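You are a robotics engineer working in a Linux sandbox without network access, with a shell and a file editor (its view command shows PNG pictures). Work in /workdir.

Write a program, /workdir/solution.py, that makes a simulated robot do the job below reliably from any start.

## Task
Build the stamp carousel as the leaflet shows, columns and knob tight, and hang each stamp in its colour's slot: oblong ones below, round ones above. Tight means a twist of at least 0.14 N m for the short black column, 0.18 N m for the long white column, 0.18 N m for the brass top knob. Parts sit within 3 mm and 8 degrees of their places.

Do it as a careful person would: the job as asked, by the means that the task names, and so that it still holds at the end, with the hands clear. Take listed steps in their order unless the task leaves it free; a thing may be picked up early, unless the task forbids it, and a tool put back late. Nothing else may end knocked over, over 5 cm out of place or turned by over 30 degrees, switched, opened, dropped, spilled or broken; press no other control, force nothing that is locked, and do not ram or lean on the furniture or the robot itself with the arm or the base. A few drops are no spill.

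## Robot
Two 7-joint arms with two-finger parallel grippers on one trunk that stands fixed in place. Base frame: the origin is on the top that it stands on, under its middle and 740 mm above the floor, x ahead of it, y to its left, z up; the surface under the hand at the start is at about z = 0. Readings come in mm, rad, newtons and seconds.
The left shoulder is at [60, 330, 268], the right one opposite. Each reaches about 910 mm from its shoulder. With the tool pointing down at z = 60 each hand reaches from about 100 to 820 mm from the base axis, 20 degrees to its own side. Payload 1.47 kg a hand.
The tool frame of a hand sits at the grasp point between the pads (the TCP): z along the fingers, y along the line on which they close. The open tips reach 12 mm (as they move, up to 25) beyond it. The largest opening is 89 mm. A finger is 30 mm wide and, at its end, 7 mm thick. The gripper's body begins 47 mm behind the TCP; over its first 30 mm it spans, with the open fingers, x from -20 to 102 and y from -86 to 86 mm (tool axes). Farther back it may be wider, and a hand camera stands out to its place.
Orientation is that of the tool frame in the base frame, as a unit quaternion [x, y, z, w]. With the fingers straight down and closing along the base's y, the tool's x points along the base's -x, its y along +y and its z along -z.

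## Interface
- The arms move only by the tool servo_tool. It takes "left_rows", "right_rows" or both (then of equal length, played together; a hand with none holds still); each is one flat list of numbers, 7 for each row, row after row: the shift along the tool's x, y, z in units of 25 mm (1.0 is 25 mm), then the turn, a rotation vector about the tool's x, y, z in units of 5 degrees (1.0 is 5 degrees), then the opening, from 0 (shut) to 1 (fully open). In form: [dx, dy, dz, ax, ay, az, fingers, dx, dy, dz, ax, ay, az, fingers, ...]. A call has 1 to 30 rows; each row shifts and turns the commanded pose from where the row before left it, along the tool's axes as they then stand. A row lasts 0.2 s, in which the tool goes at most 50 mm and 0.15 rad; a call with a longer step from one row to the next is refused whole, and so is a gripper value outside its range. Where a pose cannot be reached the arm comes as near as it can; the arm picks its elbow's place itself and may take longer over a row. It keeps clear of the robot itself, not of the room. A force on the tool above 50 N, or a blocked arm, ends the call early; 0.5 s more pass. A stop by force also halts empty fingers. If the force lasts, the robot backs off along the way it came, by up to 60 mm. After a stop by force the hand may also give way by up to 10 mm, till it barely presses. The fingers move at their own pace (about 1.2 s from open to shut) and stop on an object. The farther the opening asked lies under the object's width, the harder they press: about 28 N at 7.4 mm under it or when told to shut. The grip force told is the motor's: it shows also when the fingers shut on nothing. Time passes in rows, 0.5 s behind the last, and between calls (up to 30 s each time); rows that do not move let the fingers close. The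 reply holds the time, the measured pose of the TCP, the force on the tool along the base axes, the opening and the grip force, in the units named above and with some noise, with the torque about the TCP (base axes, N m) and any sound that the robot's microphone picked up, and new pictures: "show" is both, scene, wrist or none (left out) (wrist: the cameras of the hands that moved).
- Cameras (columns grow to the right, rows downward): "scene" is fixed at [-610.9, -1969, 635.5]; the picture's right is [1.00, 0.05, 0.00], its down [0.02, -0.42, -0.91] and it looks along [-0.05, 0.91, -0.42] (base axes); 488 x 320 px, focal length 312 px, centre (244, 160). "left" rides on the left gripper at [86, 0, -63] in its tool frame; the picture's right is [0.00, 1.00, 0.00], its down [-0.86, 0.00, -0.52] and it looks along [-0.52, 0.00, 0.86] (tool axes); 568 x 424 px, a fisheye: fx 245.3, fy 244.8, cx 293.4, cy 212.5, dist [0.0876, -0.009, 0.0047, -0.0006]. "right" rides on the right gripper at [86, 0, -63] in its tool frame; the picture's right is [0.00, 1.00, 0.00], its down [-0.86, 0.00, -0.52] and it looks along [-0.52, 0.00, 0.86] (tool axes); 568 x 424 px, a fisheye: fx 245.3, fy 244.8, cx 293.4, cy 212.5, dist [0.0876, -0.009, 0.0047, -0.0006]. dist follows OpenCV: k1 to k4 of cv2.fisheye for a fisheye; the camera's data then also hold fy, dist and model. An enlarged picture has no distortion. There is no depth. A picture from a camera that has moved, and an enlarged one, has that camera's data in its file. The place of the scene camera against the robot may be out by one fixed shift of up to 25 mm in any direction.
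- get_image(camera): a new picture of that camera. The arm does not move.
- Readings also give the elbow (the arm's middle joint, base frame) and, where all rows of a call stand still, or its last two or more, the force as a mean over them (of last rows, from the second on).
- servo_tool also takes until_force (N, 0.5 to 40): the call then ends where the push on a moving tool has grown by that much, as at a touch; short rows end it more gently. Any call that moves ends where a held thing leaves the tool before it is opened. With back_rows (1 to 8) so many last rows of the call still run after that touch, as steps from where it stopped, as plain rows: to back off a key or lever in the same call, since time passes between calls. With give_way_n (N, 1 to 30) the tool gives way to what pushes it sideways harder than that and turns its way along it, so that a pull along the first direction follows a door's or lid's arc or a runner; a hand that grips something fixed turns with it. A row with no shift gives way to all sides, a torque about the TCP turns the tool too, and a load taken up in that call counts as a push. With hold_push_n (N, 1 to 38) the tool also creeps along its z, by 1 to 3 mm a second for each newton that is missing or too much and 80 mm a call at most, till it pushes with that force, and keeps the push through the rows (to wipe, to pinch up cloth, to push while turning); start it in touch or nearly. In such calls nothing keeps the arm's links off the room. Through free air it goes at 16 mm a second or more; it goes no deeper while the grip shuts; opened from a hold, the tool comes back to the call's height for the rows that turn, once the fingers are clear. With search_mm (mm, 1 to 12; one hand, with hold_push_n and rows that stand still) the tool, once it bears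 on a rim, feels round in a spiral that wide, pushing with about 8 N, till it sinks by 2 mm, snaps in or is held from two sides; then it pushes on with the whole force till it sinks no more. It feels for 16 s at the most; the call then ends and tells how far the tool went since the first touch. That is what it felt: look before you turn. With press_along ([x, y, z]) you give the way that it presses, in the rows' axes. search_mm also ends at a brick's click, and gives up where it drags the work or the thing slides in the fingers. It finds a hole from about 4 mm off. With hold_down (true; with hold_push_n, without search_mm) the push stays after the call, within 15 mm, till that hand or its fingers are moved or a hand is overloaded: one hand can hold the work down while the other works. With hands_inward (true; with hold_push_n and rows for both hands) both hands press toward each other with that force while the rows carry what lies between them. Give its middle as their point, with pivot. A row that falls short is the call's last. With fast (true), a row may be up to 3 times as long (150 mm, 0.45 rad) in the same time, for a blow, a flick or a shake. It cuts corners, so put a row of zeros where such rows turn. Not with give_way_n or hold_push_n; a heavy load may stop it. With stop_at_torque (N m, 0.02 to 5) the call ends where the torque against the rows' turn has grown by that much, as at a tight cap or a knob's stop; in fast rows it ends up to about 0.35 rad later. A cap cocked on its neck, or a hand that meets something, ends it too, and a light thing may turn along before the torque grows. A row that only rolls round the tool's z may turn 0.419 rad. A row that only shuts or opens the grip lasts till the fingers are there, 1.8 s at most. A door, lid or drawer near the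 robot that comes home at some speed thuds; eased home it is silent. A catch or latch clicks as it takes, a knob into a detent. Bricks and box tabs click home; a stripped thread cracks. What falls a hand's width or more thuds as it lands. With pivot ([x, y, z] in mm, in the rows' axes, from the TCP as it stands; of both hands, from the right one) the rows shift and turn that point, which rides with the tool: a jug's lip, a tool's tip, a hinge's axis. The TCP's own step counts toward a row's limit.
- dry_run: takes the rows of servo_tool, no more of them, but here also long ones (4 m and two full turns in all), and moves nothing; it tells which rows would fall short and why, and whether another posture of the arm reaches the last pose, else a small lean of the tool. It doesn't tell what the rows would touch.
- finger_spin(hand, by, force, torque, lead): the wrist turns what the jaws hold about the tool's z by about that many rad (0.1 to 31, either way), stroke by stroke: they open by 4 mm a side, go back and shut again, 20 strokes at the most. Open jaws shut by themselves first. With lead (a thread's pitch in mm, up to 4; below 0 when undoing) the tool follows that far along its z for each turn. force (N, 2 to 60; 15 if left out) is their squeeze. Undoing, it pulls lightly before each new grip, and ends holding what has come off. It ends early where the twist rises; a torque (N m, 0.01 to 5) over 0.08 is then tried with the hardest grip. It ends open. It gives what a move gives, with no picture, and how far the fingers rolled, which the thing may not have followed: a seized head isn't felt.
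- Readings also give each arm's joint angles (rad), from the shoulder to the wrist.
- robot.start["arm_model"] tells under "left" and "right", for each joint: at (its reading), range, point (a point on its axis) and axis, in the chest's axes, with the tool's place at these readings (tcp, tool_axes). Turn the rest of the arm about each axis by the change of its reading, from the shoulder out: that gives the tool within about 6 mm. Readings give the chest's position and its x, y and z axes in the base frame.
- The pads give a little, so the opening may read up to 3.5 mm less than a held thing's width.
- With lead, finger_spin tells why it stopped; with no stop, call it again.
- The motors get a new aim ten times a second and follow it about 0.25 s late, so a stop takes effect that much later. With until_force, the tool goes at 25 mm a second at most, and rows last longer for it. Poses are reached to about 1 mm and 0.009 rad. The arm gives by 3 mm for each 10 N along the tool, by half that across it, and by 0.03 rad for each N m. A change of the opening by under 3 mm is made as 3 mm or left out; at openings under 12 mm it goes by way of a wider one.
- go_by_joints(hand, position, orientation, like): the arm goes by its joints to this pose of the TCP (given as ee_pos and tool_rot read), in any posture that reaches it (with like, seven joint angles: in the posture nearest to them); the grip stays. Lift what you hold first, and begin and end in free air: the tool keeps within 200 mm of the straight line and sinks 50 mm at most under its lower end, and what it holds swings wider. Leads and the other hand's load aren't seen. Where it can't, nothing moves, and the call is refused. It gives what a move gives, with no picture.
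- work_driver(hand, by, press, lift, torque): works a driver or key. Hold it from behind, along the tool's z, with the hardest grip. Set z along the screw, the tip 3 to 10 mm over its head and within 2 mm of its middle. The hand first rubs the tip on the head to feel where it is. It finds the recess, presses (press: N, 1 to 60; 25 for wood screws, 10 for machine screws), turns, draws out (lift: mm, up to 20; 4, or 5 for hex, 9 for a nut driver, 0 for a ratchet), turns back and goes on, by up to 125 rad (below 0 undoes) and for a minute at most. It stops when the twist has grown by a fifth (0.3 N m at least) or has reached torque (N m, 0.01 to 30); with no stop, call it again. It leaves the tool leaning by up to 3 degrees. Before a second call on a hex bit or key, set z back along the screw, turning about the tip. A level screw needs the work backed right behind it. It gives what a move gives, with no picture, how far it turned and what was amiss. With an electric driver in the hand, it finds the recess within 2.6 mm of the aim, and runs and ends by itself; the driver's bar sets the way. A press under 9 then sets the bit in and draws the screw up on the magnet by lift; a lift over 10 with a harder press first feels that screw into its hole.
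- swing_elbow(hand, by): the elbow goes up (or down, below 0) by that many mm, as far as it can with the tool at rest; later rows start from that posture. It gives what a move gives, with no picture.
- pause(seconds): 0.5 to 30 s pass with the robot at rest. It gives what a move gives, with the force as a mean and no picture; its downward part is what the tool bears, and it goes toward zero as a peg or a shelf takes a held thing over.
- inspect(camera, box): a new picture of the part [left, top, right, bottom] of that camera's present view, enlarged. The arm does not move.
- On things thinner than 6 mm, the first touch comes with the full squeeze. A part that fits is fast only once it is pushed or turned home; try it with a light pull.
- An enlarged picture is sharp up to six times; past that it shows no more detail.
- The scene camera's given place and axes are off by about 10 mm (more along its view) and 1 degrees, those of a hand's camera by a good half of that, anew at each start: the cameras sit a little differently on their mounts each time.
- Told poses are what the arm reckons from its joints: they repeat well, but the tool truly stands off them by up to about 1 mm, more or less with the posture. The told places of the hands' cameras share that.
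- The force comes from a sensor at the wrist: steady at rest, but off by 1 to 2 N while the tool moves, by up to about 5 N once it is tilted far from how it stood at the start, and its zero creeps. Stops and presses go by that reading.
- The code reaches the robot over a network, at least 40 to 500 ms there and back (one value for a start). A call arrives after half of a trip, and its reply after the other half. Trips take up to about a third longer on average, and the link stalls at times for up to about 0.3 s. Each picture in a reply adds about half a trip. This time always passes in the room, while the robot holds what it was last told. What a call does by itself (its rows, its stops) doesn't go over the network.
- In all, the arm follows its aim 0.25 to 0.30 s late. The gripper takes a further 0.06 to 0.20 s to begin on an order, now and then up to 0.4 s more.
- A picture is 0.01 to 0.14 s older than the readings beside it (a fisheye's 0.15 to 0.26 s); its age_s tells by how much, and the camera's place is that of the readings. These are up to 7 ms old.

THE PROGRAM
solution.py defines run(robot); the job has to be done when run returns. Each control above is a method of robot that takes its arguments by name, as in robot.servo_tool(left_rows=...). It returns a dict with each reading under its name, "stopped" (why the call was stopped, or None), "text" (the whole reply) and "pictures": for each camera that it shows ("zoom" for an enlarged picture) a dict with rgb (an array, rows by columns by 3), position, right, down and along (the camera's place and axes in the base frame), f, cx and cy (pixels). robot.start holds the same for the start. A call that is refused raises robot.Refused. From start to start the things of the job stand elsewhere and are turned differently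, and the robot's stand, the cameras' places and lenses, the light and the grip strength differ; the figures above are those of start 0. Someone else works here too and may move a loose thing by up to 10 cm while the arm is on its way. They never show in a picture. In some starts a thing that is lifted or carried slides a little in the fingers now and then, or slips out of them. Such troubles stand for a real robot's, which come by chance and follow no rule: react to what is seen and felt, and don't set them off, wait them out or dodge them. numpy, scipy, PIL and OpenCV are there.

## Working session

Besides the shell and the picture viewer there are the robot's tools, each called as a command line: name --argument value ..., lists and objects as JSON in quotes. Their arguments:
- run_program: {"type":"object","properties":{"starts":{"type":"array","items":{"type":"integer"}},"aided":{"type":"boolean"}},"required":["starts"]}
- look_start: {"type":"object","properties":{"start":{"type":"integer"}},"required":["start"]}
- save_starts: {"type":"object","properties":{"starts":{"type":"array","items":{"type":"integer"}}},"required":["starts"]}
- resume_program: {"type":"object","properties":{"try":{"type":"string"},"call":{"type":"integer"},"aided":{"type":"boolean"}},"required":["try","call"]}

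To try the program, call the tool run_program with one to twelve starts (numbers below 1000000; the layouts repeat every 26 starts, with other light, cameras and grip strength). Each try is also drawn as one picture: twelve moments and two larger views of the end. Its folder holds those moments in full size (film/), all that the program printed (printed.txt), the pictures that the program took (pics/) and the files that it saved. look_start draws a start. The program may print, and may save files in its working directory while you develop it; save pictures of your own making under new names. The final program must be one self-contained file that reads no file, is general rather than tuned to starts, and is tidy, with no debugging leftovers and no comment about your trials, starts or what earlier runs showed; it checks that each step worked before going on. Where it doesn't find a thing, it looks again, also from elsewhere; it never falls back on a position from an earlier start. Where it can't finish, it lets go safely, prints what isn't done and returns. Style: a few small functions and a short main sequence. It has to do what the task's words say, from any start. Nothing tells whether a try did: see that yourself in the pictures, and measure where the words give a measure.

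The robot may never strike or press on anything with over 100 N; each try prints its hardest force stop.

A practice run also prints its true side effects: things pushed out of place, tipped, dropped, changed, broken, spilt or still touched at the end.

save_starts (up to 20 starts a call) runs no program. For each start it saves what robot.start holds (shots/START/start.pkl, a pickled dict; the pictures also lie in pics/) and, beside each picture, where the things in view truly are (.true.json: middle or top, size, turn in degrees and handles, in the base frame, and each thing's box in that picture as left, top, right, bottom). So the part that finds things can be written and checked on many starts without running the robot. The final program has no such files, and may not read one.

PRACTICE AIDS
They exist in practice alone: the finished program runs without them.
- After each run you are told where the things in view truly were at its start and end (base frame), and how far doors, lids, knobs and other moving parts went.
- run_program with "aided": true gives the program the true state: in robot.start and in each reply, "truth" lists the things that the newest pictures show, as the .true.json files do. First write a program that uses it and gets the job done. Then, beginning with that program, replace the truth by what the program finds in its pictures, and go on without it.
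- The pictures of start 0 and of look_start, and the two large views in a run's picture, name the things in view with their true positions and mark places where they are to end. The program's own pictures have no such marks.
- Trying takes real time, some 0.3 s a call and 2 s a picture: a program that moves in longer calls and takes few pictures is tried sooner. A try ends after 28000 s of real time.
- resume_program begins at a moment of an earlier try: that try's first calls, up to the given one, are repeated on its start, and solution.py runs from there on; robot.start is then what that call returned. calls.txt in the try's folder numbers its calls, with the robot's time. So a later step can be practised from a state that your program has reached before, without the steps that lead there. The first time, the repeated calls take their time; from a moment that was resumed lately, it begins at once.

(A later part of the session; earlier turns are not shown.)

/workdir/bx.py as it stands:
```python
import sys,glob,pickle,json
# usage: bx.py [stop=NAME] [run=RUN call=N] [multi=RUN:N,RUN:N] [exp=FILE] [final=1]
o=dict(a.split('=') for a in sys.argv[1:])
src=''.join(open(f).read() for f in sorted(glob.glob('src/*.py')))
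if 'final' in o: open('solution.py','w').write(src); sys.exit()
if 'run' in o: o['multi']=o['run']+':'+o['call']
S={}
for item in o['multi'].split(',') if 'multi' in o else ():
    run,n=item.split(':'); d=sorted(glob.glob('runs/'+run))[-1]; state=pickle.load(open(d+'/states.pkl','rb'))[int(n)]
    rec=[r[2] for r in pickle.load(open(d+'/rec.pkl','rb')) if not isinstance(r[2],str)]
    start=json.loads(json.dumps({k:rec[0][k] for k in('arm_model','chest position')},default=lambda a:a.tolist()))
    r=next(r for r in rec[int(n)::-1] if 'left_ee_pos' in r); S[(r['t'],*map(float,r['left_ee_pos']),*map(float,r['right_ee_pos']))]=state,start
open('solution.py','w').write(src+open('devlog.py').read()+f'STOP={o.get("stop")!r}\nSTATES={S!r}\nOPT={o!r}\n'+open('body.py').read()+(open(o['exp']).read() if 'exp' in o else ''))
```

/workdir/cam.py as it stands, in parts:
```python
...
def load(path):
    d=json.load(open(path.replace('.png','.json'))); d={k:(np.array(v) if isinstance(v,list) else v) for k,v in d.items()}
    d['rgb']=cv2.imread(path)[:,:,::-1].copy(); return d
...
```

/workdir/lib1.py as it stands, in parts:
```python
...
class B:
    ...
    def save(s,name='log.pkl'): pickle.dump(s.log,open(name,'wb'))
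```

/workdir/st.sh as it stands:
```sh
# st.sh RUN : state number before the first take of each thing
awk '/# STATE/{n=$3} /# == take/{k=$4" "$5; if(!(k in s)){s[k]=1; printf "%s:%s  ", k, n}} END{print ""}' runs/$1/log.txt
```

run_program --starts '[412,413,414,415,416,417,418,419,420,421,422,423]'

```text
start 412: the program ran to its end; ended at 1676 s after 746 calls; force stops 0; side effects: none; picture: runs/075_start412/film.png
truly, at the start (base frame, mm): large slotted disc middle [241.0, 359.0, 8.0], turned -99.0 degrees; red oblong stamp middle [307.0, -228.0, 33.0], turned -78.0 degrees; orange oblong stamp middle [233.0, 193.0, 33.0], turned -24.0 degrees; yellow oblong stamp middle [224.0, -415.0, 33.0], turned 139.0 degrees; green oblong stamp middle [408.0, -192.0, 33.0], turned 175.0 degrees; teal oblong stamp middle [418.0, 32.0, 33.0], turned 18.0 degrees; blue oblong stamp middle [106.0, 8.0, 33.0], turned -17.0 degrees; purple oblong stamp middle [230.0, -353.0, 33.0], turned -3.0 degrees; black oblong stamp middle [295.0, -99.0, 33.0], turned -103.0 degrees; small slotted disc middle [512.0, 453.0, 8.0], turned -106.0 degrees; red round stamp middle [121.0, -67.0, 33.0], turned 116.0 degrees; white round stamp middle [37.0, -78.0, 33.0], turned 77.0 degrees; green round stamp middle [103.0, -230.0, 33.0], turned -80.0 degrees; yellow round stamp middle [242.0, -278.0, 33.0], turned -20.0 degrees; blue round stamp middle [296.0, -367.0, 33.0], turned -116.0 degrees; black round stamp middle [300.0, -299.0, 33.0], turned 13.0 degrees
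truly, at the end (base frame, mm): large slotted disc middle [266.0, 64.0, 94.0], turned -90.0 degrees; red oblong stamp middle [266.0, -10.0, 79.0], turned 0.0 degrees; orange oblong stamp middle [319.0, 13.0, 79.0], turned 46.0 degrees; yellow oblong stamp middle [340.0, 64.0, 79.0], turned 91.0 degrees; green oblong stamp middle [319.0, 116.0, 79.0], turned 135.0 degrees; purple oblong stamp middle [191.0, 63.0, 79.0], turned -91.0 degrees; black oblong stamp middle [214.0, 12.0, 79.0], turned -45.0 degrees; small slotted disc middle [266.0, 63.0, 184.0], turned -88.0 degrees; red round stamp middle [268.0, 14.0, 169.0], turned -46.0 degrees; white round stamp middle [309.0, 41.0, 169.0], turned -31.0 degrees; green round stamp middle [308.0, 89.0, 169.0], turned -114.0 degrees; blue round stamp middle [222.0, 87.0, 169.0], turned 61.0 degrees; black round stamp middle [225.0, 36.0, 169.0], turned -171.0 degrees; short black column middle [266.0, 63.0, 67.0], turned -142.0 degrees; long white column middle [266.0, 63.0, 151.0], turned 98.0 degrees; brass top knob middle [266.0, 63.0, 207.0], turned 84.0 degrees
truly, parts that move: first tall cupboard door turns from 0 (shut) to 90 (open) degrees: 0 at the start, 0 to 0 on the way, 0 at the end
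Trying again: the brass knob is not where it was.
The carousel is built and all stamps hang in their slots.

start 413: the program ran to its end; ended at 1496 s after 730 calls; force stops 0; side effects: none; picture: runs/075_start413/film.png
truly, at the start (base frame, mm): large slotted disc middle [257.0, 396.0, 8.0], turned 42.0 degrees; red oblong stamp middle [465.0, -283.0, 33.0], turned 127.0 degrees; orange oblong stamp middle [485.0, 267.0, 33.0], turned -119.0 degrees; yellow oblong stamp middle [455.0, -28.0, 33.0], turned -86.0 degrees; green oblong stamp middle [215.0, -348.0, 33.0], turned -108.0 degrees; teal oblong stamp middle [144.0, 47.0, 33.0], turned -143.0 degrees; blue oblong stamp middle [259.0, -157.0, 33.0], turned -96.0 degrees; purple oblong stamp middle [332.0, -264.0, 33.0], turned 20.0 degrees; black oblong stamp middle [259.0, -262.0, 33.0], turned 45.0 degrees; small slotted disc middle [585.0, 441.0, 8.0], turned -139.0 degrees; red round stamp middle [328.0, -136.0, 33.0], turned -130.0 degrees; white round stamp middle [91.0, -207.0, 33.0], turned -142.0 degrees; green round stamp middle [542.0, -157.0, 33.0], turned 157.0 degrees; yellow round stamp middle [446.0, -136.0, 33.0], turned -134.0 degrees; blue round stamp middle [487.0, 122.0, 33.0], turned -13.0 degrees; black round stamp middle [161.0, -132.0, 33.0], turned -156.0 degrees
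truly, at the end (base frame, mm): large slotted disc middle [318.0, 112.0, 94.0], turned -90.0 degrees; red oblong stamp middle [318.0, 38.0, 79.0], turned 0.0 degrees; orange oblong stamp middle [371.0, 60.0, 79.0], turned 45.0 degrees; yellow oblong stamp middle [393.0, 112.0, 79.0], turned 90.0 degrees; green oblong stamp middle [372.0, 164.0, 79.0], turned 138.0 degrees; teal oblong stamp middle [319.0, 186.0, 79.0], turned -180.0 degrees; blue oblong stamp middle [266.0, 164.0, 79.0], turned -137.0 degrees; purple oblong stamp middle [244.0, 113.0, 79.0], turned -90.0 degrees; black oblong stamp middle [266.0, 59.0, 79.0], turned -45.0 degrees; small slotted disc middle [318.0, 112.0, 184.0], turned -92.0 degrees; red round stamp middle [315.0, 63.0, 169.0], turned 101.0 degrees; white round stamp middle [359.0, 85.0, 169.0], turned 111.0 degrees; green round stamp middle [361.0, 135.0, 169.0], turned -59.0 degrees; yellow round stamp middle [319.0, 161.0, 169.0], turned -58.0 degrees; blue round stamp middle [276.0, 138.0, 169.0], turned -169.0 degrees; black round stamp middle [274.0, 88.0, 169.0], turned 98.0 degrees
The carousel is built and all stamps hang in their slots.

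start 414: the program ran to its end; ended at 1672 s after 792 calls; force stops 0; side effects: none; picture: runs/075_start414/film.png
truly, at the start (base frame, mm): large slotted disc middle [151.0, 166.0, 8.0], turned -7.0 degrees; red oblong stamp middle [396.0, -261.0, 33.0], turned 160.0 degrees; orange oblong stamp middle [460.0, 75.0, 33.0], turned -42.0 degrees; yellow oblong stamp middle [492.0, -170.0, 33.0], turned 145.0 degrees; green oblong stamp middle [487.0, -328.0, 33.0], turned 7.0 degrees; teal oblong stamp middle [405.0, 36.0, 33.0], turned 109.0 degrees; purple oblong stamp middle [441.0, -522.0, 33.0], turned 163.0 degrees; black oblong stamp middle [280.0, -375.0, 33.0], turned 4.0 degrees; small slotted disc middle [452.0, 322.0, 8.0], turned -127.0 degrees; red round stamp middle [315.0, -221.0, 33.0], turned 120.0 degrees; white round stamp middle [103.0, -499.0, 33.0], turned -118.0 degrees; green round stamp middle [349.0, -415.0, 33.0], turned 57.0 degrees; yellow round stamp middle [196.0, -626.0, 33.0], turned 28.0 degrees; blue round stamp middle [240.0, -492.0, 33.0], turned 142.0 degrees; black round stamp middle [310.0, -486.0, 33.0], turned 173.0 degrees; short black column middle [431.0, 163.0, 13.0], turned -85.0 degrees
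truly, at the end (base frame, mm): large slotted disc middle [317.0, -89.0, 94.0], turned -91.0 degrees; red oblong stamp middle [316.0, -163.0, 79.0], turned -1.0 degrees; orange oblong stamp middle [368.0, -142.0, 79.0], turned 44.0 degrees; yellow oblong stamp middle [391.0, -90.0, 79.0], turned 89.0 degrees; green oblong stamp middle [370.0, -37.0, 79.0], turned 134.0 degrees; teal oblong stamp middle [318.0, -15.0, 79.0], turned 179.0 degrees; blue oblong stamp middle [265.0, -35.0, 79.0], turned -135.0 degrees; purple oblong stamp middle [243.0, -87.0, 79.0], turned -91.0 degrees; black oblong stamp middle [264.0, -140.0, 79.0], turned -48.0 degrees; small slotted disc middle [316.0, -89.0, 184.0], turned -90.0 degrees; red round stamp middle [317.0, -139.0, 169.0], turned 156.0 degrees; white round stamp middle [359.0, -114.0, 169.0], turned 78.0 degrees; green round stamp middle [359.0, -64.0, 169.0], turned 119.0 degrees; yellow round stamp middle [316.0, -40.0, 169.0], turned -160.0 degrees; blue round stamp middle [274.0, -64.0, 169.0], turned -9.0 degrees; black round stamp middle [274.0, -114.0, 169.0], turned 26.0 degrees
truly, parts that move: first tall cupboard door turns from 0 (shut) to 90 (open) degrees: 0 at the start, 0 to 0 on the way, 0 at the end
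Trying again: the small disc is not where it was.
The carousel is built and all stamps hang in their slots.

start 415: the program ran to its end; ended at 1901 s after 737 calls; force stops 0; side effects: none; picture: runs/075_start415/film.png
truly, at the start (base frame, mm): large slotted disc middle [308.0, 397.0, 8.0], turned 179.0 degrees; red oblong stamp middle [528.0, -108.0, 33.0], turned 10.0 degrees; orange oblong stamp middle [120.0, 201.0, 33.0], turned 37.0 degrees; yellow oblong stamp middle [364.0, -80.0, 33.0], turned 164.0 degrees; green oblong stamp middle [195.0, 172.0, 33.0], turned 36.0 degrees; blue oblong stamp middle [178.0, -110.0, 33.0], turned -29.0 degrees; purple oblong stamp middle [464.0, 17.0, 33.0], turned 126.0 degrees; black oblong stamp middle [340.0, -258.0, 33.0], turned 52.0 degrees; small slotted disc middle [587.0, 479.0, 8.0], turned 107.0 degrees; red round stamp middle [516.0, -193.0, 33.0], turned -119.0 degrees; white round stamp middle [260.0, -256.0, 33.0], turned 45.0 degrees; green round stamp middle [287.0, -107.0, 33.0], turned -20.0 degrees; yellow round stamp middle [443.0, -116.0, 33.0], turned -66.0 degrees; blue round stamp middle [306.0, -358.0, 33.0], turned 43.0 degrees; black round stamp middle [323.0, -15.0, 33.0], turned -57.0 degrees; short black column middle [304.0, 253.0, 13.0], turned 174.0 degrees
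truly, at the end (base frame, mm): large slotted disc middle [316.0, 113.0, 94.0], turned -90.0 degrees; red oblong stamp middle [317.0, 38.0, 79.0], turned -2.0 degrees; orange oblong stamp middle [368.0, 61.0, 79.0], turned 46.0 degrees; yellow oblong stamp middle [390.0, 114.0, 79.0], turned 90.0 degrees; purple oblong stamp middle [241.0, 114.0, 79.0], turned -89.0 degrees; black oblong stamp middle [264.0, 60.0, 79.0], turned -45.0 degrees; small slotted disc middle [317.0, 113.0, 184.0], turned -88.0 degrees; red round stamp middle [319.0, 63.0, 169.0], turned 137.0 degrees; white round stamp middle [361.0, 90.0, 169.0], turned 104.0 degrees; green round stamp middle [358.0, 139.0, 169.0], turned -16.0 degrees; blue round stamp middle [273.0, 136.0, 169.0], turned -144.0 degrees; black round stamp middle [275.0, 87.0, 169.0], turned 76.0 degrees; short black column middle [317.0, 113.0, 67.0], turned 115.0 degrees; long white column middle [317.0, 113.0, 151.0], turned 95.0 degrees; brass top knob middle [317.0, 113.0, 207.0], turned 155.0 degrees; first tall cupboard door middle [309.0, -657.0, 292.0], turned to 0.0 degrees (shut 0.0, open 90.0)
truly, parts that move: first tall cupboard door turns from 0 (shut) to 90 (open) degrees: 0 at the start, 0 to 0 on the way, 0 at the end
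The carousel is built and all stamps hang in their slots.

start 416: the program ran to its end; ended at 1550 s after 717 calls; force stops 0; side effects: none; picture: runs/075_start416/film.png
truly, at the start (base frame, mm): large slotted disc middle [194.0, 517.0, 8.0], turned -128.0 degrees; orange oblong stamp middle [349.0, -295.0, 33.0], turned -59.0 degrees; yellow oblong stamp middle [367.0, -161.0, 33.0], turned 12.0 degrees; green oblong stamp middle [427.0, 137.0, 33.0], turned 111.0 degrees; blue oblong stamp middle [422.0, -30.0, 33.0], turned 171.0 degrees; purple oblong stamp middle [484.0, 156.0, 33.0], turned 71.0 degrees; black oblong stamp middle [360.0, -6.0, 33.0], turned 145.0 degrees; small slotted disc middle [516.0, 570.0, 8.0], turned -177.0 degrees; red round stamp middle [418.0, 49.0, 33.0], turned 71.0 degrees; white round stamp middle [451.0, -136.0, 33.0], turned 93.0 degrees; green round stamp middle [254.0, -218.0, 33.0], turned 131.0 degrees; blue round stamp middle [139.0, 100.0, 33.0], turned 73.0 degrees; black round stamp middle [238.0, -161.0, 33.0], turned -39.0 degrees; short black column middle [479.0, 285.0, 13.0], turned 100.0 degrees; long white column middle [398.0, 315.0, 13.0], turned -74.0 degrees; brass top knob middle [324.0, -78.0, 15.0], turned -165.0 degrees
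truly, at the end (base frame, mm): large slotted disc middle [318.0, 161.0, 94.0], turned -90.0 degrees; red oblong stamp middle [318.0, 87.0, 79.0], turned 0.0 degrees; orange oblong stamp middle [371.0, 109.0, 79.0], turned 45.0 degrees; yellow oblong stamp middle [392.0, 161.0, 79.0], turned 90.0 degrees; green oblong stamp middle [371.0, 214.0, 79.0], turned 134.0 degrees; purple oblong stamp middle [244.0, 161.0, 79.0], turned -90.0 degrees; black oblong stamp middle [265.0, 109.0, 79.0], turned -45.0 degrees; small slotted disc middle [318.0, 162.0, 184.0], turned -92.0 degrees; red round stamp middle [317.0, 113.0, 169.0], turned 17.0 degrees; white round stamp middle [360.0, 136.0, 169.0], turned 47.0 degrees; green round stamp middle [362.0, 185.0, 169.0], turned -127.0 degrees; blue round stamp middle [277.0, 189.0, 169.0], turned -70.0 degrees; black round stamp middle [275.0, 140.0, 169.0], turned 126.0 degrees; short black column middle [318.0, 162.0, 67.0], turned 166.0 degrees; long white column middle [318.0, 162.0, 151.0], turned 141.0 degrees; brass top knob middle [318.0, 162.0, 207.0], turned -173.0 degrees
truly, parts that move: first tall cupboard door turns from 0 (shut) to 90 (open) degrees: 0 at the start, 0 to 0 on the way, 0 at the end
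The carousel is built and all stamps hang in their slots.

start 417: the program ran to its end; ended at 1662 s after 813 calls; force stops 0; side effects: none; picture: runs/075_start417/film.png
truly, at the start (base frame, mm): large slotted disc middle [295.0, 473.0, 8.0], turned -118.0 degrees; red oblong stamp middle [123.0, -36.0, 33.0], turned -24.0 degrees; orange oblong stamp middle [442.0, 75.0, 33.0], turned 100.0 degrees; yellow oblong stamp middle [260.0, -85.0, 33.0], turned -120.0 degrees; green oblong stamp middle [491.0, -315.0, 33.0], turned 133.0 degrees; teal oblong stamp middle [370.0, -65.0, 33.0], turned -118.0 degrees; blue oblong stamp middle [447.0, -44.0, 33.0], turned 38.0 degrees; purple oblong stamp middle [143.0, -253.0, 33.0], turned -85.0 degrees; black oblong stamp middle [280.0, -206.0, 33.0], turned 23.0 degrees; small slotted disc middle [613.0, 575.0, 8.0], turned -93.0 degrees; red round stamp middle [310.0, -11.0, 33.0], turned 13.0 degrees; white round stamp middle [464.0, 11.0, 33.0], turned 73.0 degrees; green round stamp middle [149.0, -193.0, 33.0], turned -128.0 degrees; yellow round stamp middle [341.0, -339.0, 33.0], turned 155.0 degrees; blue round stamp middle [208.0, 232.0, 33.0], turned -107.0 degrees; black round stamp middle [260.0, -360.0, 33.0], turned 3.0 degrees
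truly, at the end (base frame, mm): large slotted disc middle [317.0, 113.0, 94.0], turned -91.0 degrees; red oblong stamp middle [315.0, 39.0, 79.0], turned 0.0 degrees; orange oblong stamp middle [369.0, 60.0, 79.0], turned 43.0 degrees; yellow oblong stamp middle [391.0, 112.0, 79.0], turned 90.0 degrees; green oblong stamp middle [370.0, 164.0, 79.0], turned 133.0 degrees; teal oblong stamp middle [318.0, 187.0, 79.0], turned 179.0 degrees; blue oblong stamp middle [265.0, 166.0, 79.0], turned -137.0 degrees; purple oblong stamp middle [243.0, 114.0, 79.0], turned -92.0 degrees; black oblong stamp middle [263.0, 61.0, 79.0], turned -46.0 degrees; small slotted disc middle [316.0, 113.0, 184.0], turned -89.0 degrees; red round stamp middle [318.0, 63.0, 169.0], turned -130.0 degrees; white round stamp middle [360.0, 89.0, 169.0], turned 95.0 degrees; green round stamp middle [359.0, 138.0, 169.0], turned 26.0 degrees; yellow round stamp middle [315.0, 162.0, 169.0], turned 151.0 degrees; blue round stamp middle [273.0, 137.0, 169.0], turned -42.0 degrees; black round stamp middle [274.0, 87.0, 169.0], turned 177.0 degrees
Trying again: the yellow round stamp slipped out of the fingers.
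Trying again: the yellow round stamp is not where it was.
The carousel is built and all stamps hang in their slots.

start 418: the program ran to its end; ended at 1617 s after 772 calls; force stops 0; side effects: none; picture: runs/075_start418/film.png
truly, at the start (base frame, mm): large slotted disc middle [246.0, 487.0, 8.0], turned 48.0 degrees; red oblong stamp middle [318.0, -78.0, 33.0], turned -65.0 degrees; orange oblong stamp middle [335.0, -217.0, 33.0], turned -99.0 degrees; yellow oblong stamp middle [255.0, -273.0, 33.0], turned -151.0 degrees; green oblong stamp middle [530.0, -235.0, 33.0], turned -168.0 degrees; teal oblong stamp middle [452.0, 221.0, 33.0], turned -163.0 degrees; blue oblong stamp middle [194.0, 122.0, 33.0], turned 129.0 degrees; purple oblong stamp middle [195.0, -148.0, 33.0], turned -62.0 degrees; black oblong stamp middle [325.0, -310.0, 33.0], turned -14.0 degrees; small slotted disc middle [562.0, 519.0, 8.0], turned 109.0 degrees; red round stamp middle [412.0, -175.0, 33.0], turned 90.0 degrees; white round stamp middle [167.0, -214.0, 33.0], turned -1.0 degrees; green round stamp middle [390.0, -76.0, 33.0], turned -156.0 degrees; yellow round stamp middle [205.0, -332.0, 33.0], turned 126.0 degrees; blue round stamp middle [434.0, 51.0, 33.0], turned 86.0 degrees; black round stamp middle [156.0, -409.0, 33.0], turned 68.0 degrees
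truly, at the end (base frame, mm): large slotted disc middle [318.0, 113.0, 94.0], turned -92.0 degrees; red oblong stamp middle [317.0, 39.0, 79.0], turned -1.0 degrees; orange oblong stamp middle [370.0, 60.0, 79.0], turned 43.0 degrees; yellow oblong stamp middle [392.0, 111.0, 79.0], turned 90.0 degrees; green oblong stamp middle [372.0, 163.0, 79.0], turned 131.0 degrees; teal oblong stamp middle [321.0, 187.0, 79.0], turned 178.0 degrees; blue oblong stamp middle [268.0, 167.0, 79.0], turned -138.0 degrees; purple oblong stamp middle [243.0, 115.0, 79.0], turned -94.0 degrees; black oblong stamp middle [265.0, 61.0, 79.0], turned -46.0 degrees; small slotted disc middle [318.0, 112.0, 184.0], turned -93.0 degrees; red round stamp middle [316.0, 63.0, 169.0], turned -27.0 degrees; white round stamp middle [359.0, 86.0, 169.0], turned -111.0 degrees; green round stamp middle [361.0, 135.0, 169.0], turned -149.0 degrees; yellow round stamp middle [321.0, 161.0, 169.0], turned -177.0 degrees; blue round stamp middle [277.0, 140.0, 169.0], turned 162.0 degrees; black round stamp middle [273.0, 90.0, 169.0], turned 29.0 degrees
Trying again: the small disc slipped out of the fingers.
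The carousel is built and all stamps hang in their slots.

start 419: the program ran to its end; ended at 1643 s after 817 calls; force stops 0; side effects: none; picture: runs/075_start419/film.png
truly, at the start (base frame, mm): large slotted disc middle [280.0, 373.0, 8.0], turned 74.0 degrees; red oblong stamp middle [361.0, -93.0, 33.0], turned -75.0 degrees; orange oblong stamp middle [268.0, -167.0, 33.0], turned 162.0 degrees; yellow oblong stamp middle [319.0, -413.0, 33.0], turned 85.0 degrees; green oblong stamp middle [340.0, -312.0, 33.0], turned 104.0 degrees; teal oblong stamp middle [493.0, 58.0, 33.0], turned 85.0 degrees; blue oblong stamp middle [442.0, 8.0, 33.0], turned -5.0 degrees; purple oblong stamp middle [112.0, -54.0, 33.0], turned 121.0 degrees; black oblong stamp middle [363.0, -209.0, 33.0], turned -56.0 degrees; small slotted disc middle [482.0, 594.0, 8.0], turned -73.0 degrees; red round stamp middle [458.0, -341.0, 33.0], turned -102.0 degrees; white round stamp middle [504.0, -135.0, 33.0], turned -171.0 degrees; green round stamp middle [294.0, -102.0, 33.0], turned -175.0 degrees; yellow round stamp middle [295.0, -21.0, 33.0], turned -68.0 degrees; blue round stamp middle [163.0, 152.0, 33.0], turned -87.0 degrees; black round stamp middle [118.0, 84.0, 33.0], turned 179.0 degrees
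truly, at the end (base frame, mm): large slotted disc middle [318.0, 108.0, 94.0], turned -91.0 degrees; red oblong stamp middle [317.0, 34.0, 79.0], turned -1.0 degrees; orange oblong stamp middle [370.0, 54.0, 79.0], turned 44.0 degrees; yellow oblong stamp middle [392.0, 108.0, 79.0], turned 88.0 degrees; green oblong stamp middle [372.0, 160.0, 79.0], turned 134.0 degrees; teal oblong stamp middle [319.0, 183.0, 79.0], turned 179.0 degrees; blue oblong stamp middle [267.0, 162.0, 79.0], turned -136.0 degrees; purple oblong stamp middle [244.0, 110.0, 79.0], turned -90.0 degrees; black oblong stamp middle [265.0, 57.0, 79.0], turned -46.0 degrees; small slotted disc middle [318.0, 108.0, 184.0], turned -92.0 degrees; red round stamp middle [316.0, 59.0, 169.0], turned 167.0 degrees; white round stamp middle [359.0, 82.0, 169.0], turned 175.0 degrees; green round stamp middle [361.0, 131.0, 169.0], turned 178.0 degrees; yellow round stamp middle [319.0, 158.0, 169.0], turned -16.0 degrees; blue round stamp middle [276.0, 134.0, 169.0], turned 11.0 degrees; black round stamp middle [274.0, 85.0, 169.0], turned 104.0 degrees
Trying again: the green round stamp slipped out of the fingers.
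The carousel is built and all stamps hang in their slots.

start 420: the program ran to its end; ended at 1612 s after 772 calls; force stops 0; side effects: none; picture: runs/075_start420/film.png
truly, at the start (base frame, mm): large slotted disc middle [251.0, 469.0, 8.0], turned 33.0 degrees; red oblong stamp middle [336.0, -18.0, 33.0], turned 150.0 degrees; orange oblong stamp middle [124.0, 100.0, 33.0], turned -27.0 degrees; yellow oblong stamp middle [432.0, 184.0, 33.0], turned 121.0 degrees; green oblong stamp middle [166.0, -276.0, 33.0], turned 121.0 degrees; teal oblong stamp middle [403.0, -347.0, 33.0], turned -168.0 degrees; blue oblong stamp middle [263.0, 3.0, 33.0], turned -4.0 degrees; purple oblong stamp middle [249.0, -167.0, 33.0], turned 143.0 degrees; black oblong stamp middle [478.0, -219.0, 33.0], turned 23.0 degrees; small slotted disc middle [589.0, 523.0, 8.0], turned 108.0 degrees; red round stamp middle [398.0, -116.0, 33.0], turned -141.0 degrees; white round stamp middle [464.0, -59.0, 33.0], turned 96.0 degrees; green round stamp middle [53.0, -125.0, 33.0], turned -87.0 degrees; yellow round stamp middle [389.0, -182.0, 33.0], turned -129.0 degrees; blue round stamp middle [447.0, 68.0, 33.0], turned -79.0 degrees; black round stamp middle [312.0, -177.0, 33.0], turned 9.0 degrees
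truly, at the end (base frame, mm): large slotted disc middle [316.0, 109.0, 94.0], turned -91.0 degrees; red oblong stamp middle [315.0, 35.0, 79.0], turned -1.0 degrees; orange oblong stamp middle [368.0, 56.0, 79.0], turned 48.0 degrees; yellow oblong stamp middle [390.0, 108.0, 79.0], turned 89.0 degrees; green oblong stamp middle [370.0, 161.0, 79.0], turned 136.0 degrees; teal oblong stamp middle [316.0, 183.0, 79.0], turned -180.0 degrees; blue oblong stamp middle [265.0, 162.0, 79.0], turned -136.0 degrees; purple oblong stamp middle [242.0, 110.0, 79.0], turned -90.0 degrees; black oblong stamp middle [262.0, 58.0, 79.0], turned -46.0 degrees; small slotted disc middle [316.0, 108.0, 184.0], turned -88.0 degrees; red round stamp middle [318.0, 59.0, 169.0], turned 100.0 degrees; white round stamp middle [360.0, 86.0, 169.0], turned 50.0 degrees; green round stamp middle [357.0, 134.0, 169.0], turned 75.0 degrees; yellow round stamp middle [313.0, 157.0, 169.0], turned -46.0 degrees; blue round stamp middle [272.0, 131.0, 169.0], turned 123.0 degrees; black round stamp middle [274.0, 83.0, 169.0], turned 158.0 degrees
The carousel is built and all stamps hang in their slots.

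start 421: the program ran to its end; ended at 1623 s after 667 calls; force stops 0; side effects: none; picture: runs/075_start421/film.png
truly, at the start (base frame, mm): large slotted disc middle [1.0, 523.0, 8.0], turned 69.0 degrees; red oblong stamp middle [150.0, -271.0, 33.0], turned -6.0 degrees; orange oblong stamp middle [222.0, -110.0, 33.0], turned 150.0 degrees; yellow oblong stamp middle [230.0, -226.0, 33.0], turned -119.0 degrees; green oblong stamp middle [125.0, -178.0, 33.0], turned -130.0 degrees; teal oblong stamp middle [305.0, 91.0, 33.0], turned -69.0 degrees; blue oblong stamp middle [-32.0, -118.0, 33.0], turned -39.0 degrees; purple oblong stamp middle [45.0, 165.0, 33.0], turned -81.0 degrees; black oblong stamp middle [277.0, -56.0, 33.0], turned -176.0 degrees; small slotted disc middle [330.0, 519.0, 8.0], turned -44.0 degrees; red round stamp middle [106.0, 45.0, 33.0], turned -15.0 degrees; white round stamp middle [358.0, -163.0, 33.0], turned -59.0 degrees; green round stamp middle [286.0, -331.0, 33.0], turned 168.0 degrees; yellow round stamp middle [217.0, -8.0, 33.0], turned -126.0 degrees; blue round stamp middle [168.0, -45.0, 33.0], turned -95.0 degrees; black round stamp middle [105.0, -96.0, 33.0], turned 45.0 degrees
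truly, at the end (base frame, mm): large slotted disc middle [183.0, 138.0, 94.0], turned -89.0 degrees; red oblong stamp middle [150.0, -271.0, 33.0], turned -6.0 degrees; orange oblong stamp middle [222.0, -110.0, 33.0], turned 150.0 degrees; yellow oblong stamp middle [230.0, -226.0, 33.0], turned -119.0 degrees; green oblong stamp middle [125.0, -178.0, 33.0], turned -130.0 degrees; teal oblong stamp middle [311.0, -106.0, 33.0], turned 53.0 degrees; blue oblong stamp middle [-32.0, -118.0, 33.0], turned -39.0 degrees; purple oblong stamp middle [45.0, 165.0, 33.0], turned -81.0 degrees; black oblong stamp middle [277.0, -56.0, 33.0], turned -176.0 degrees; small slotted disc middle [330.0, 519.0, 8.0], turned -44.0 degrees; red round stamp middle [318.0, 11.0, 33.0], turned 14.0 degrees; white round stamp middle [462.0, -154.0, 12.0], turned -96.0 degrees; green round stamp middle [286.0, -331.0, 33.0], turned 168.0 degrees; yellow round stamp middle [217.0, -8.0, 33.0], turned -126.0 degrees; blue round stamp middle [168.0, -45.0, 33.0], turned -95.0 degrees; black round stamp middle [105.0, -96.0, 33.0], turned 45.0 degrees
Trying again: there is no free way for the right arm.
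Trying again: the short black column is not where it was.
Trying again: the long white column is not where it was.
Trying again: the left arm finds no way.
Trying again: there is no free way for the left arm.
Trying again: there is no free way for the left arm.
Trying again: there is no free way for the left arm.
Trying again: there is no room for the right elbow.
Trying again: the long white column slipped out of the fingers.
Trying again: the long white column is nowhere to be seen.
Trying again: the long white column is nowhere to be seen.
Trying again: the long white column is nowhere to be seen.
Trying again: the long white column is nowhere to be seen.
Not done: long white column, red oblong stamp, orange oblong stamp, yellow oblong stamp, green oblong stamp, teal oblong stamp, blue oblong stamp, purple oblong stamp, black oblong stamp, small disc, brass knob, red round stamp, white round stamp, green round stamp, yellow round stamp, blue round stamp, black round stamp

start 422: the program ran to its end; ended at 1687 s after 761 calls; force stops 0; side effects: none; picture: runs/075_start422/film.png
truly, at the start (base frame, mm): large slotted disc middle [273.0, 339.0, 8.0], turned -109.0 degrees; red oblong stamp middle [385.0, -110.0, 33.0], turned -168.0 degrees; orange oblong stamp middle [426.0, -229.0, 33.0], turned -83.0 degrees; yellow oblong stamp middle [127.0, -88.0, 33.0], turned 14.0 degrees; green oblong stamp middle [368.0, -189.0, 33.0], turned 61.0 degrees; teal oblong stamp middle [469.0, -80.0, 33.0], turned -73.0 degrees; blue oblong stamp middle [314.0, -352.0, 33.0], turned -30.0 degrees; purple oblong stamp middle [195.0, -176.0, 33.0], turned -89.0 degrees; black oblong stamp middle [406.0, -313.0, 33.0], turned -95.0 degrees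; small slotted disc middle [560.0, 346.0, 8.0], turned 94.0 degrees; red round stamp middle [299.0, -414.0, 33.0], turned 87.0 degrees; white round stamp middle [293.0, -296.0, 33.0], turned -9.0 degrees; green round stamp middle [497.0, -396.0, 33.0], turned -51.0 degrees; yellow round stamp middle [425.0, -385.0, 33.0], turned 41.0 degrees; blue round stamp middle [216.0, -319.0, 33.0], turned 35.0 degrees; black round stamp middle [242.0, -135.0, 33.0], turned 56.0 degrees
truly, at the end (base frame, mm): large slotted disc middle [316.0, 12.0, 94.0], turned -89.0 degrees; red oblong stamp middle [318.0, -62.0, 79.0], turned 2.0 degrees; orange oblong stamp middle [369.0, -40.0, 79.0], turned 44.0 degrees; yellow oblong stamp middle [390.0, 13.0, 79.0], turned 89.0 degrees; green oblong stamp middle [368.0, 65.0, 79.0], turned 135.0 degrees; teal oblong stamp middle [314.0, 86.0, 79.0], turned -179.0 degrees; blue oblong stamp middle [263.0, 64.0, 79.0], turned -134.0 degrees; purple oblong stamp middle [242.0, 11.0, 79.0], turned -89.0 degrees; black oblong stamp middle [265.0, -42.0, 79.0], turned -43.0 degrees; small slotted disc middle [315.0, 12.0, 184.0], turned -90.0 degrees; red round stamp middle [315.0, -37.0, 169.0], turned 16.0 degrees; white round stamp middle [357.0, -13.0, 169.0], turned -32.0 degrees; green round stamp middle [357.0, 36.0, 169.0], turned 1.0 degrees; yellow round stamp middle [315.0, 61.0, 169.0], turned 152.0 degrees; blue round stamp middle [272.0, 37.0, 169.0], turned -98.0 degrees; black round stamp middle [272.0, -12.0, 169.0], turned -111.0 degrees
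truly, parts that move: first tall cupboard door turns from 0 (shut) to 90 (open) degrees: 0 at the start, 0 to 0 on the way, 0 at the end
The carousel is built and all stamps hang in their slots.

start 423: the program ran to its end; ended at 1621 s after 731 calls; force stops 0; side effects: none; picture: runs/075_start423/film.png
truly, at the start (base frame, mm): large slotted disc middle [257.0, 354.0, 8.0], turned 84.0 degrees; red oblong stamp middle [430.0, -187.0, 33.0], turned -13.0 degrees; orange oblong stamp middle [194.0, 87.0, 33.0], turned 25.0 degrees; yellow oblong stamp middle [246.0, -180.0, 33.0], turned -168.0 degrees; green oblong stamp middle [167.0, -26.0, 33.0], turned 60.0 degrees; teal oblong stamp middle [407.0, -381.0, 33.0], turned 60.0 degrees; blue oblong stamp middle [122.0, -171.0, 33.0], turned -80.0 degrees; purple oblong stamp middle [214.0, -99.0, 33.0], turned -13.0 degrees; black oblong stamp middle [421.0, -468.0, 33.0], turned -19.0 degrees; small slotted disc middle [535.0, 353.0, 8.0], turned -98.0 degrees; red round stamp middle [340.0, -368.0, 33.0], turned 26.0 degrees; white round stamp middle [192.0, -433.0, 33.0], turned -32.0 degrees; green round stamp middle [268.0, -273.0, 33.0], turned 70.0 degrees; yellow round stamp middle [468.0, -72.0, 33.0], turned -144.0 degrees; blue round stamp middle [199.0, -255.0, 33.0], turned -146.0 degrees; black round stamp middle [429.0, -319.0, 33.0], turned 55.0 degrees
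truly, at the end (base frame, mm): large slotted disc middle [318.0, 12.0, 94.0], turned -91.0 degrees; red oblong stamp middle [317.0, -62.0, 79.0], turned -1.0 degrees; orange oblong stamp middle [370.0, -42.0, 79.0], turned 44.0 degrees; yellow oblong stamp middle [393.0, 10.0, 79.0], turned 87.0 degrees; green oblong stamp middle [373.0, 63.0, 79.0], turned 132.0 degrees; teal oblong stamp middle [319.0, 86.0, 79.0], turned 180.0 degrees; blue oblong stamp middle [267.0, 65.0, 79.0], turned -137.0 degrees; purple oblong stamp middle [244.0, 14.0, 79.0], turned -93.0 degrees; black oblong stamp middle [265.0, -40.0, 79.0], turned -49.0 degrees; small slotted disc middle [318.0, 12.0, 184.0], turned -98.0 degrees; red round stamp middle [312.0, -37.0, 169.0], turned -64.0 degrees; white round stamp middle [357.0, -18.0, 169.0], turned -153.0 degrees; green round stamp middle [364.0, 31.0, 169.0], turned 176.0 degrees; yellow round stamp middle [326.0, 61.0, 169.0], turned -78.0 degrees; blue round stamp middle [279.0, 42.0, 169.0], turned -75.0 degrees; black round stamp middle [272.0, -6.0, 169.0], turned -73.0 degrees
truly, parts that move: first tall cupboard door turns from 0 (shut) to 90 (open) degrees: 0 at the start, 0 to 0 on the way, 0 at the end
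The carousel is built and all stamps hang in their slots.
```

```bash
cd /workdir && d=runs/075_start421; wc -l $d/calls.txt; ls $d/pics | wc -l; head -c 600 $d/calls.txt; awk '{print $1,$2,$3,$4,$5,$6}' $d/calls.txt | grep -n finger_spin
```

```text
663 runs/075_start421/calls.txt
328
1 1.5 s go_by_joints
2 2.7 s pause
3 3.0 s get_image
4 7.0 s go_by_joints
5 12.4 s go_by_joints
6 13.9 s pause
7 14.1 s get_image
8 16.4 s go_by_joints
9 17.7 s pause
10 17.9 s get_image
11 19.9 s go_by_joints
12 21.2 s pause
13 21.4 s get_image
14 26.1 s go_by_joints
15 27.3 s pause
16 27.5 s get_image
17 29.5 s go_by_joints
18 30.7 s pause
19 31.0 s get_image
20 34.0 s go_by_joints
21 35.2 s pause
22 35.5 s get_image
23 39.7 s go_by_joints
24 42.9 s go_by_joints
25 44.1 s pause
26 44.3 s get_image
27 47.2 s go_by_joints
28 48.5 s pause
29 48.8 s get_image
30 51.7 s go_by_joints
31 53.1 s pau164:164 431.8 s finger_spin  
165:165 478.7 s finger_spin  
```

View /workdir/runs/075_start421/film.png

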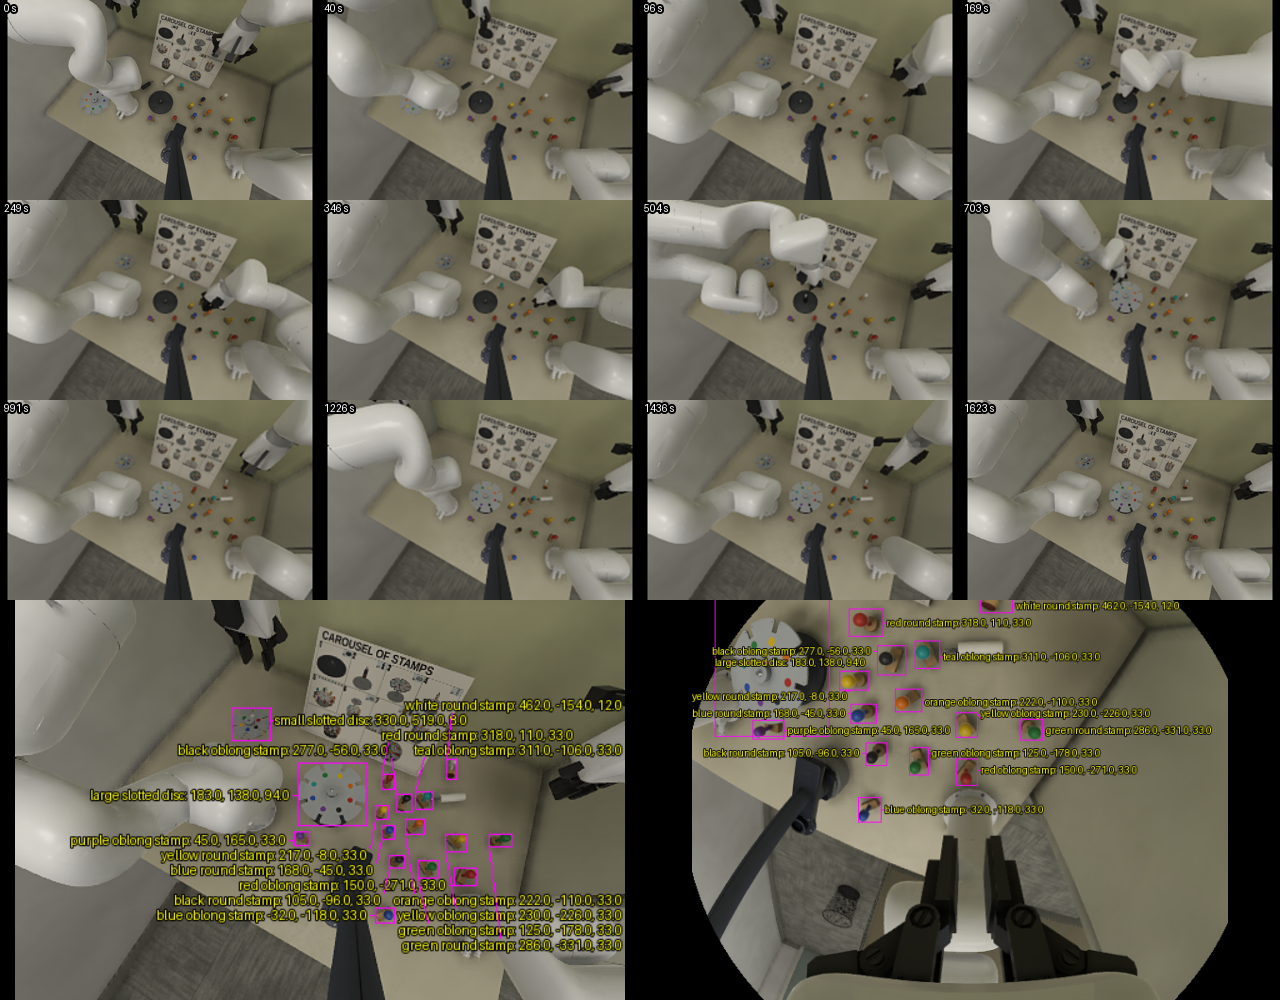

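```bash
cd /workdir && python3 bx.py "stop=red oblong stamp"
```

```text
(no output)
```

run_program --starts '[421]'

```text
start 421: the program ran to its end; ended at 946 s after 362 calls; force stops 0; side effects: none; picture: runs/076_start421/film.png
truly, at the start (base frame, mm): large slotted disc middle [1.0, 523.0, 8.0], turned 69.0 degrees; red oblong stamp middle [150.0, -271.0, 33.0], turned -6.0 degrees; orange oblong stamp middle [222.0, -110.0, 33.0], turned 150.0 degrees; yellow oblong stamp middle [230.0, -226.0, 33.0], turned -119.0 degrees; green oblong stamp middle [125.0, -178.0, 33.0], turned -130.0 degrees; teal oblong stamp middle [305.0, 91.0, 33.0], turned -69.0 degrees; blue oblong stamp middle [-32.0, -118.0, 33.0], turned -39.0 degrees; purple oblong stamp middle [45.0, 165.0, 33.0], turned -81.0 degrees; black oblong stamp middle [277.0, -56.0, 33.0], turned -176.0 degrees; small slotted disc middle [330.0, 519.0, 8.0], turned -44.0 degrees; red round stamp middle [106.0, 45.0, 33.0], turned -15.0 degrees; white round stamp middle [358.0, -163.0, 33.0], turned -59.0 degrees; green round stamp middle [286.0, -331.0, 33.0], turned 168.0 degrees; yellow round stamp middle [217.0, -8.0, 33.0], turned -126.0 degrees; blue round stamp middle [168.0, -45.0, 33.0], turned -95.0 degrees; black round stamp middle [105.0, -96.0, 33.0], turned 45.0 degrees
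truly, at the end (base frame, mm): large slotted disc middle [184.0, 142.0, 94.0], turned -88.0 degrees; red oblong stamp middle [150.0, -271.0, 33.0], turned -6.0 degrees; orange oblong stamp middle [222.0, -110.0, 33.0], turned 150.0 degrees; yellow oblong stamp middle [230.0, -226.0, 33.0], turned -119.0 degrees; green oblong stamp middle [125.0, -178.0, 33.0], turned -130.0 degrees; teal oblong stamp middle [344.0, 59.0, 33.0], turned 0.0 degrees; blue oblong stamp middle [-32.0, -118.0, 33.0], turned -39.0 degrees; purple oblong stamp middle [317.0, -240.0, 33.0], turned -6.0 degrees; black oblong stamp middle [277.0, -56.0, 33.0], turned -176.0 degrees; small slotted disc middle [330.0, 519.0, 8.0], turned -44.0 degrees; red round stamp middle [318.0, 10.0, 33.0], turned 14.0 degrees; white round stamp middle [358.0, -163.0, 33.0], turned -59.0 degrees; green round stamp middle [286.0, -331.0, 33.0], turned 168.0 degrees; yellow round stamp middle [217.0, -8.0, 33.0], turned -126.0 degrees; blue round stamp middle [168.0, -45.0, 33.0], turned -95.0 degrees; black round stamp middle [105.0, -96.0, 33.0], turned 45.0 degrees
[86] Trying again: there is no free way for the right arm.
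```

```bash
cd /workdir && awk '$2>640 && $2<1010 {printf "%s:%s:%s ", $1,$2,substr($4,1,3)}' runs/075_start421/calls.txt | sed 's/[0-9]*:[0-9.]*:pau //g'; echo; ls runs/075_start421/pics | grep png | awk -F_ '$1>220 && $1<400' | tr '\n' ' '; sh st.sh 076_start421; cat runs/075_start421/pics/$(ls runs/075_start421/pics | grep json | sed -n 70p)
```

```text
252:642.0:go_ 254:643.4:get 255:646.3:go_ 257:647.8:get 258:650.7:go_ 260:652.2:get 261:656.0:ser 262:657.8:go_ 264:659.2:get 265:660.4:ser 266:664.3:ser 268:665.7:get 269:667.7:ser 270:671.8:go_ 271:675.7:go_ 273:677.1:get 274:680.1:go_ 276:681.5:get 277:684.5:go_ 279:685.9:get 280:688.9:go_ 282:690.4:get 283:693.0:ser 284:696.4:go_ 286:697.9:get 287:699.0:ser 288:703.1:ser 290:704.6:get 291:706.4:ser 292:708.0:ser 293:713.8:go_ 294:717.1:go_ 295:718.7:go_ 296:720.3:go_ 297:721.9:go_ 298:723.5:ser 299:727.6:go_ 301:729.0:get 302:733.6:ser 303:737.1:ser 304:738.5:ser 305:739.9:ser 306:745.3:ser 307:750.2:ser 308:754.3:ser 309:758.5:go_ 310:762.3:go_ 311:764.1:go_ 312:765.3:ser 313:767.7:go_ 315:769.2:get 316:770.4:ser 317:774.8:ser 319:776.5:get 320:778.2:ser 321:779.4:ser 322:781.1:go_ 323:782.5:ser 324:783.7:ser 325:788.8:go_ 327:790.2:get 328:793.2:go_ 330:794.6:get 331:797.5:go_ 333:799.0:get 334:801.9:go_ 336:803.3:get 337:813.3:go_ 338:816.3:go_ 339:817.8:go_ 341:819.4:get 342:826.8:go_ 343:828.2:go_ 345:829.7:get 346:837.3:go_ 347:839.1:go_ 348:841.5:go_ 350:843.0:get 351:850.8:go_ 352:853.7:go_ 353:855.7:go_ 354:858.1:go_ 355:861.7:go_ 357:863.2:get 358:866.1:go_ 360:867.6:get 361:870.5:go_ 363:872.0:get 364:874.9:go_ 366:876.3:get 367:887.3:go_ 369:888.8:get 370:891.6:go_ 372:893.1:get 373:895.7:go_ 375:897.2:get 376:909.9:go_ 377:912.9:go_ 379:914.4:get 380:919.2:go_ 382:920.7:get 383:922.7:go_ 385:924.1:get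 386:940.3:go_ 387:943.2:go_ 389:944.8:get 390:947.1:go_ 392:948.6:get 393:950.8:go_ 395:952.4:get 396:957.2:go_ 398:958.8:get 399:961.6:go_ 401:963.0:get 402:965.3:go_ 404:966.7:get 405:984.5:ser 406:987.4:go_ 407:991.3:go_ 409:992.8:get 410:995.8:go_ 412:997.4:get 413:1000.3:go_ 415:1001.8:get 416:1004.7:go_ 418:1006.2:get 
224_left.png 228_left.png 234_left.png 242_left.png 246_left.png 252_left.png 262_left.png 267_left.png 273_left.png 278_left.png 282_left.png 289_left.png 292_left.png 295_left.png 298_left.png 302_left.png 307_left.png 312_left.png 315_left.png 318_left.png 321_left.png 325_left.png 330_left.png 345_left.png 360_right.png 364_right.png 373_right.png 376_right.png 379_right.png 382_right.png 387_right.png 391_right.png 397_right.png short black:84  purple oblong:160  red round:179  long white:198  teal oblong:215  large disc:232  
{"position": [381.2, -53.1, 355.2], "right": [0.9748, -0.2233, 0.0022], "down": [-0.1923, -0.8344, 0.5166], "along": [-0.1135, -0.504, -0.8562], "f": 245.3, "cx": 293.4, "cy": 212.5, "fy": 244.8, "dist": [0.0876, -0.009, 0.0047, -0.0006], "model": "fisheye", "age_s": 0.19}
```

```bash
cd /workdir && grep -n "STATE\|== take\|== seat" runs/076_start421/log.txt | tail -12 | cut -c1-140; python3 - <<'E'
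import json,numpy as np
for n in (360,364,373,376,379,382): print(n,json.load(open(f'/workdir/runs/075_start421/pics/{n}_right.json'))['position'])
from PIL import Image
o=Image.new('RGB',(1136,848))
for k,n in enumerate((360,364,373,379)): o.paste(Image.open(f'/workdir/runs/075_start421/pics/{n}_right.png'),(568*(k%2),424*(k//2)))
o.save('/workdir/v1.png')
E
```

```text
318:# STATE 280
327:# STATE 287
328:# == take long white column left at [291.4 324.9  12.7] open 43 hold axis [-1.0, 0.0, 0.0] d -90
339:# STATE 297
351:# STATE 307
352:# == seat long white column right
359:# STATE 312
369:# STATE 320
370:# == take long white column left at [ 94.6 -40.1   0. ] open 44 hold axis [-0.0, -0.0, -1.0] d 102
383:# STATE 332
384:# == seat long white column left
416:# STATE 362
360 [368.3, -346.9, 173.7]
364 [367.9, -349.4, 90.8]
373 [277.7, -118.1, 354.8]
376 [381.2, -53.1, 355.2]
379 [446.0, -157.0, 354.8]
382 [342.2, -221.0, 354.7]
```

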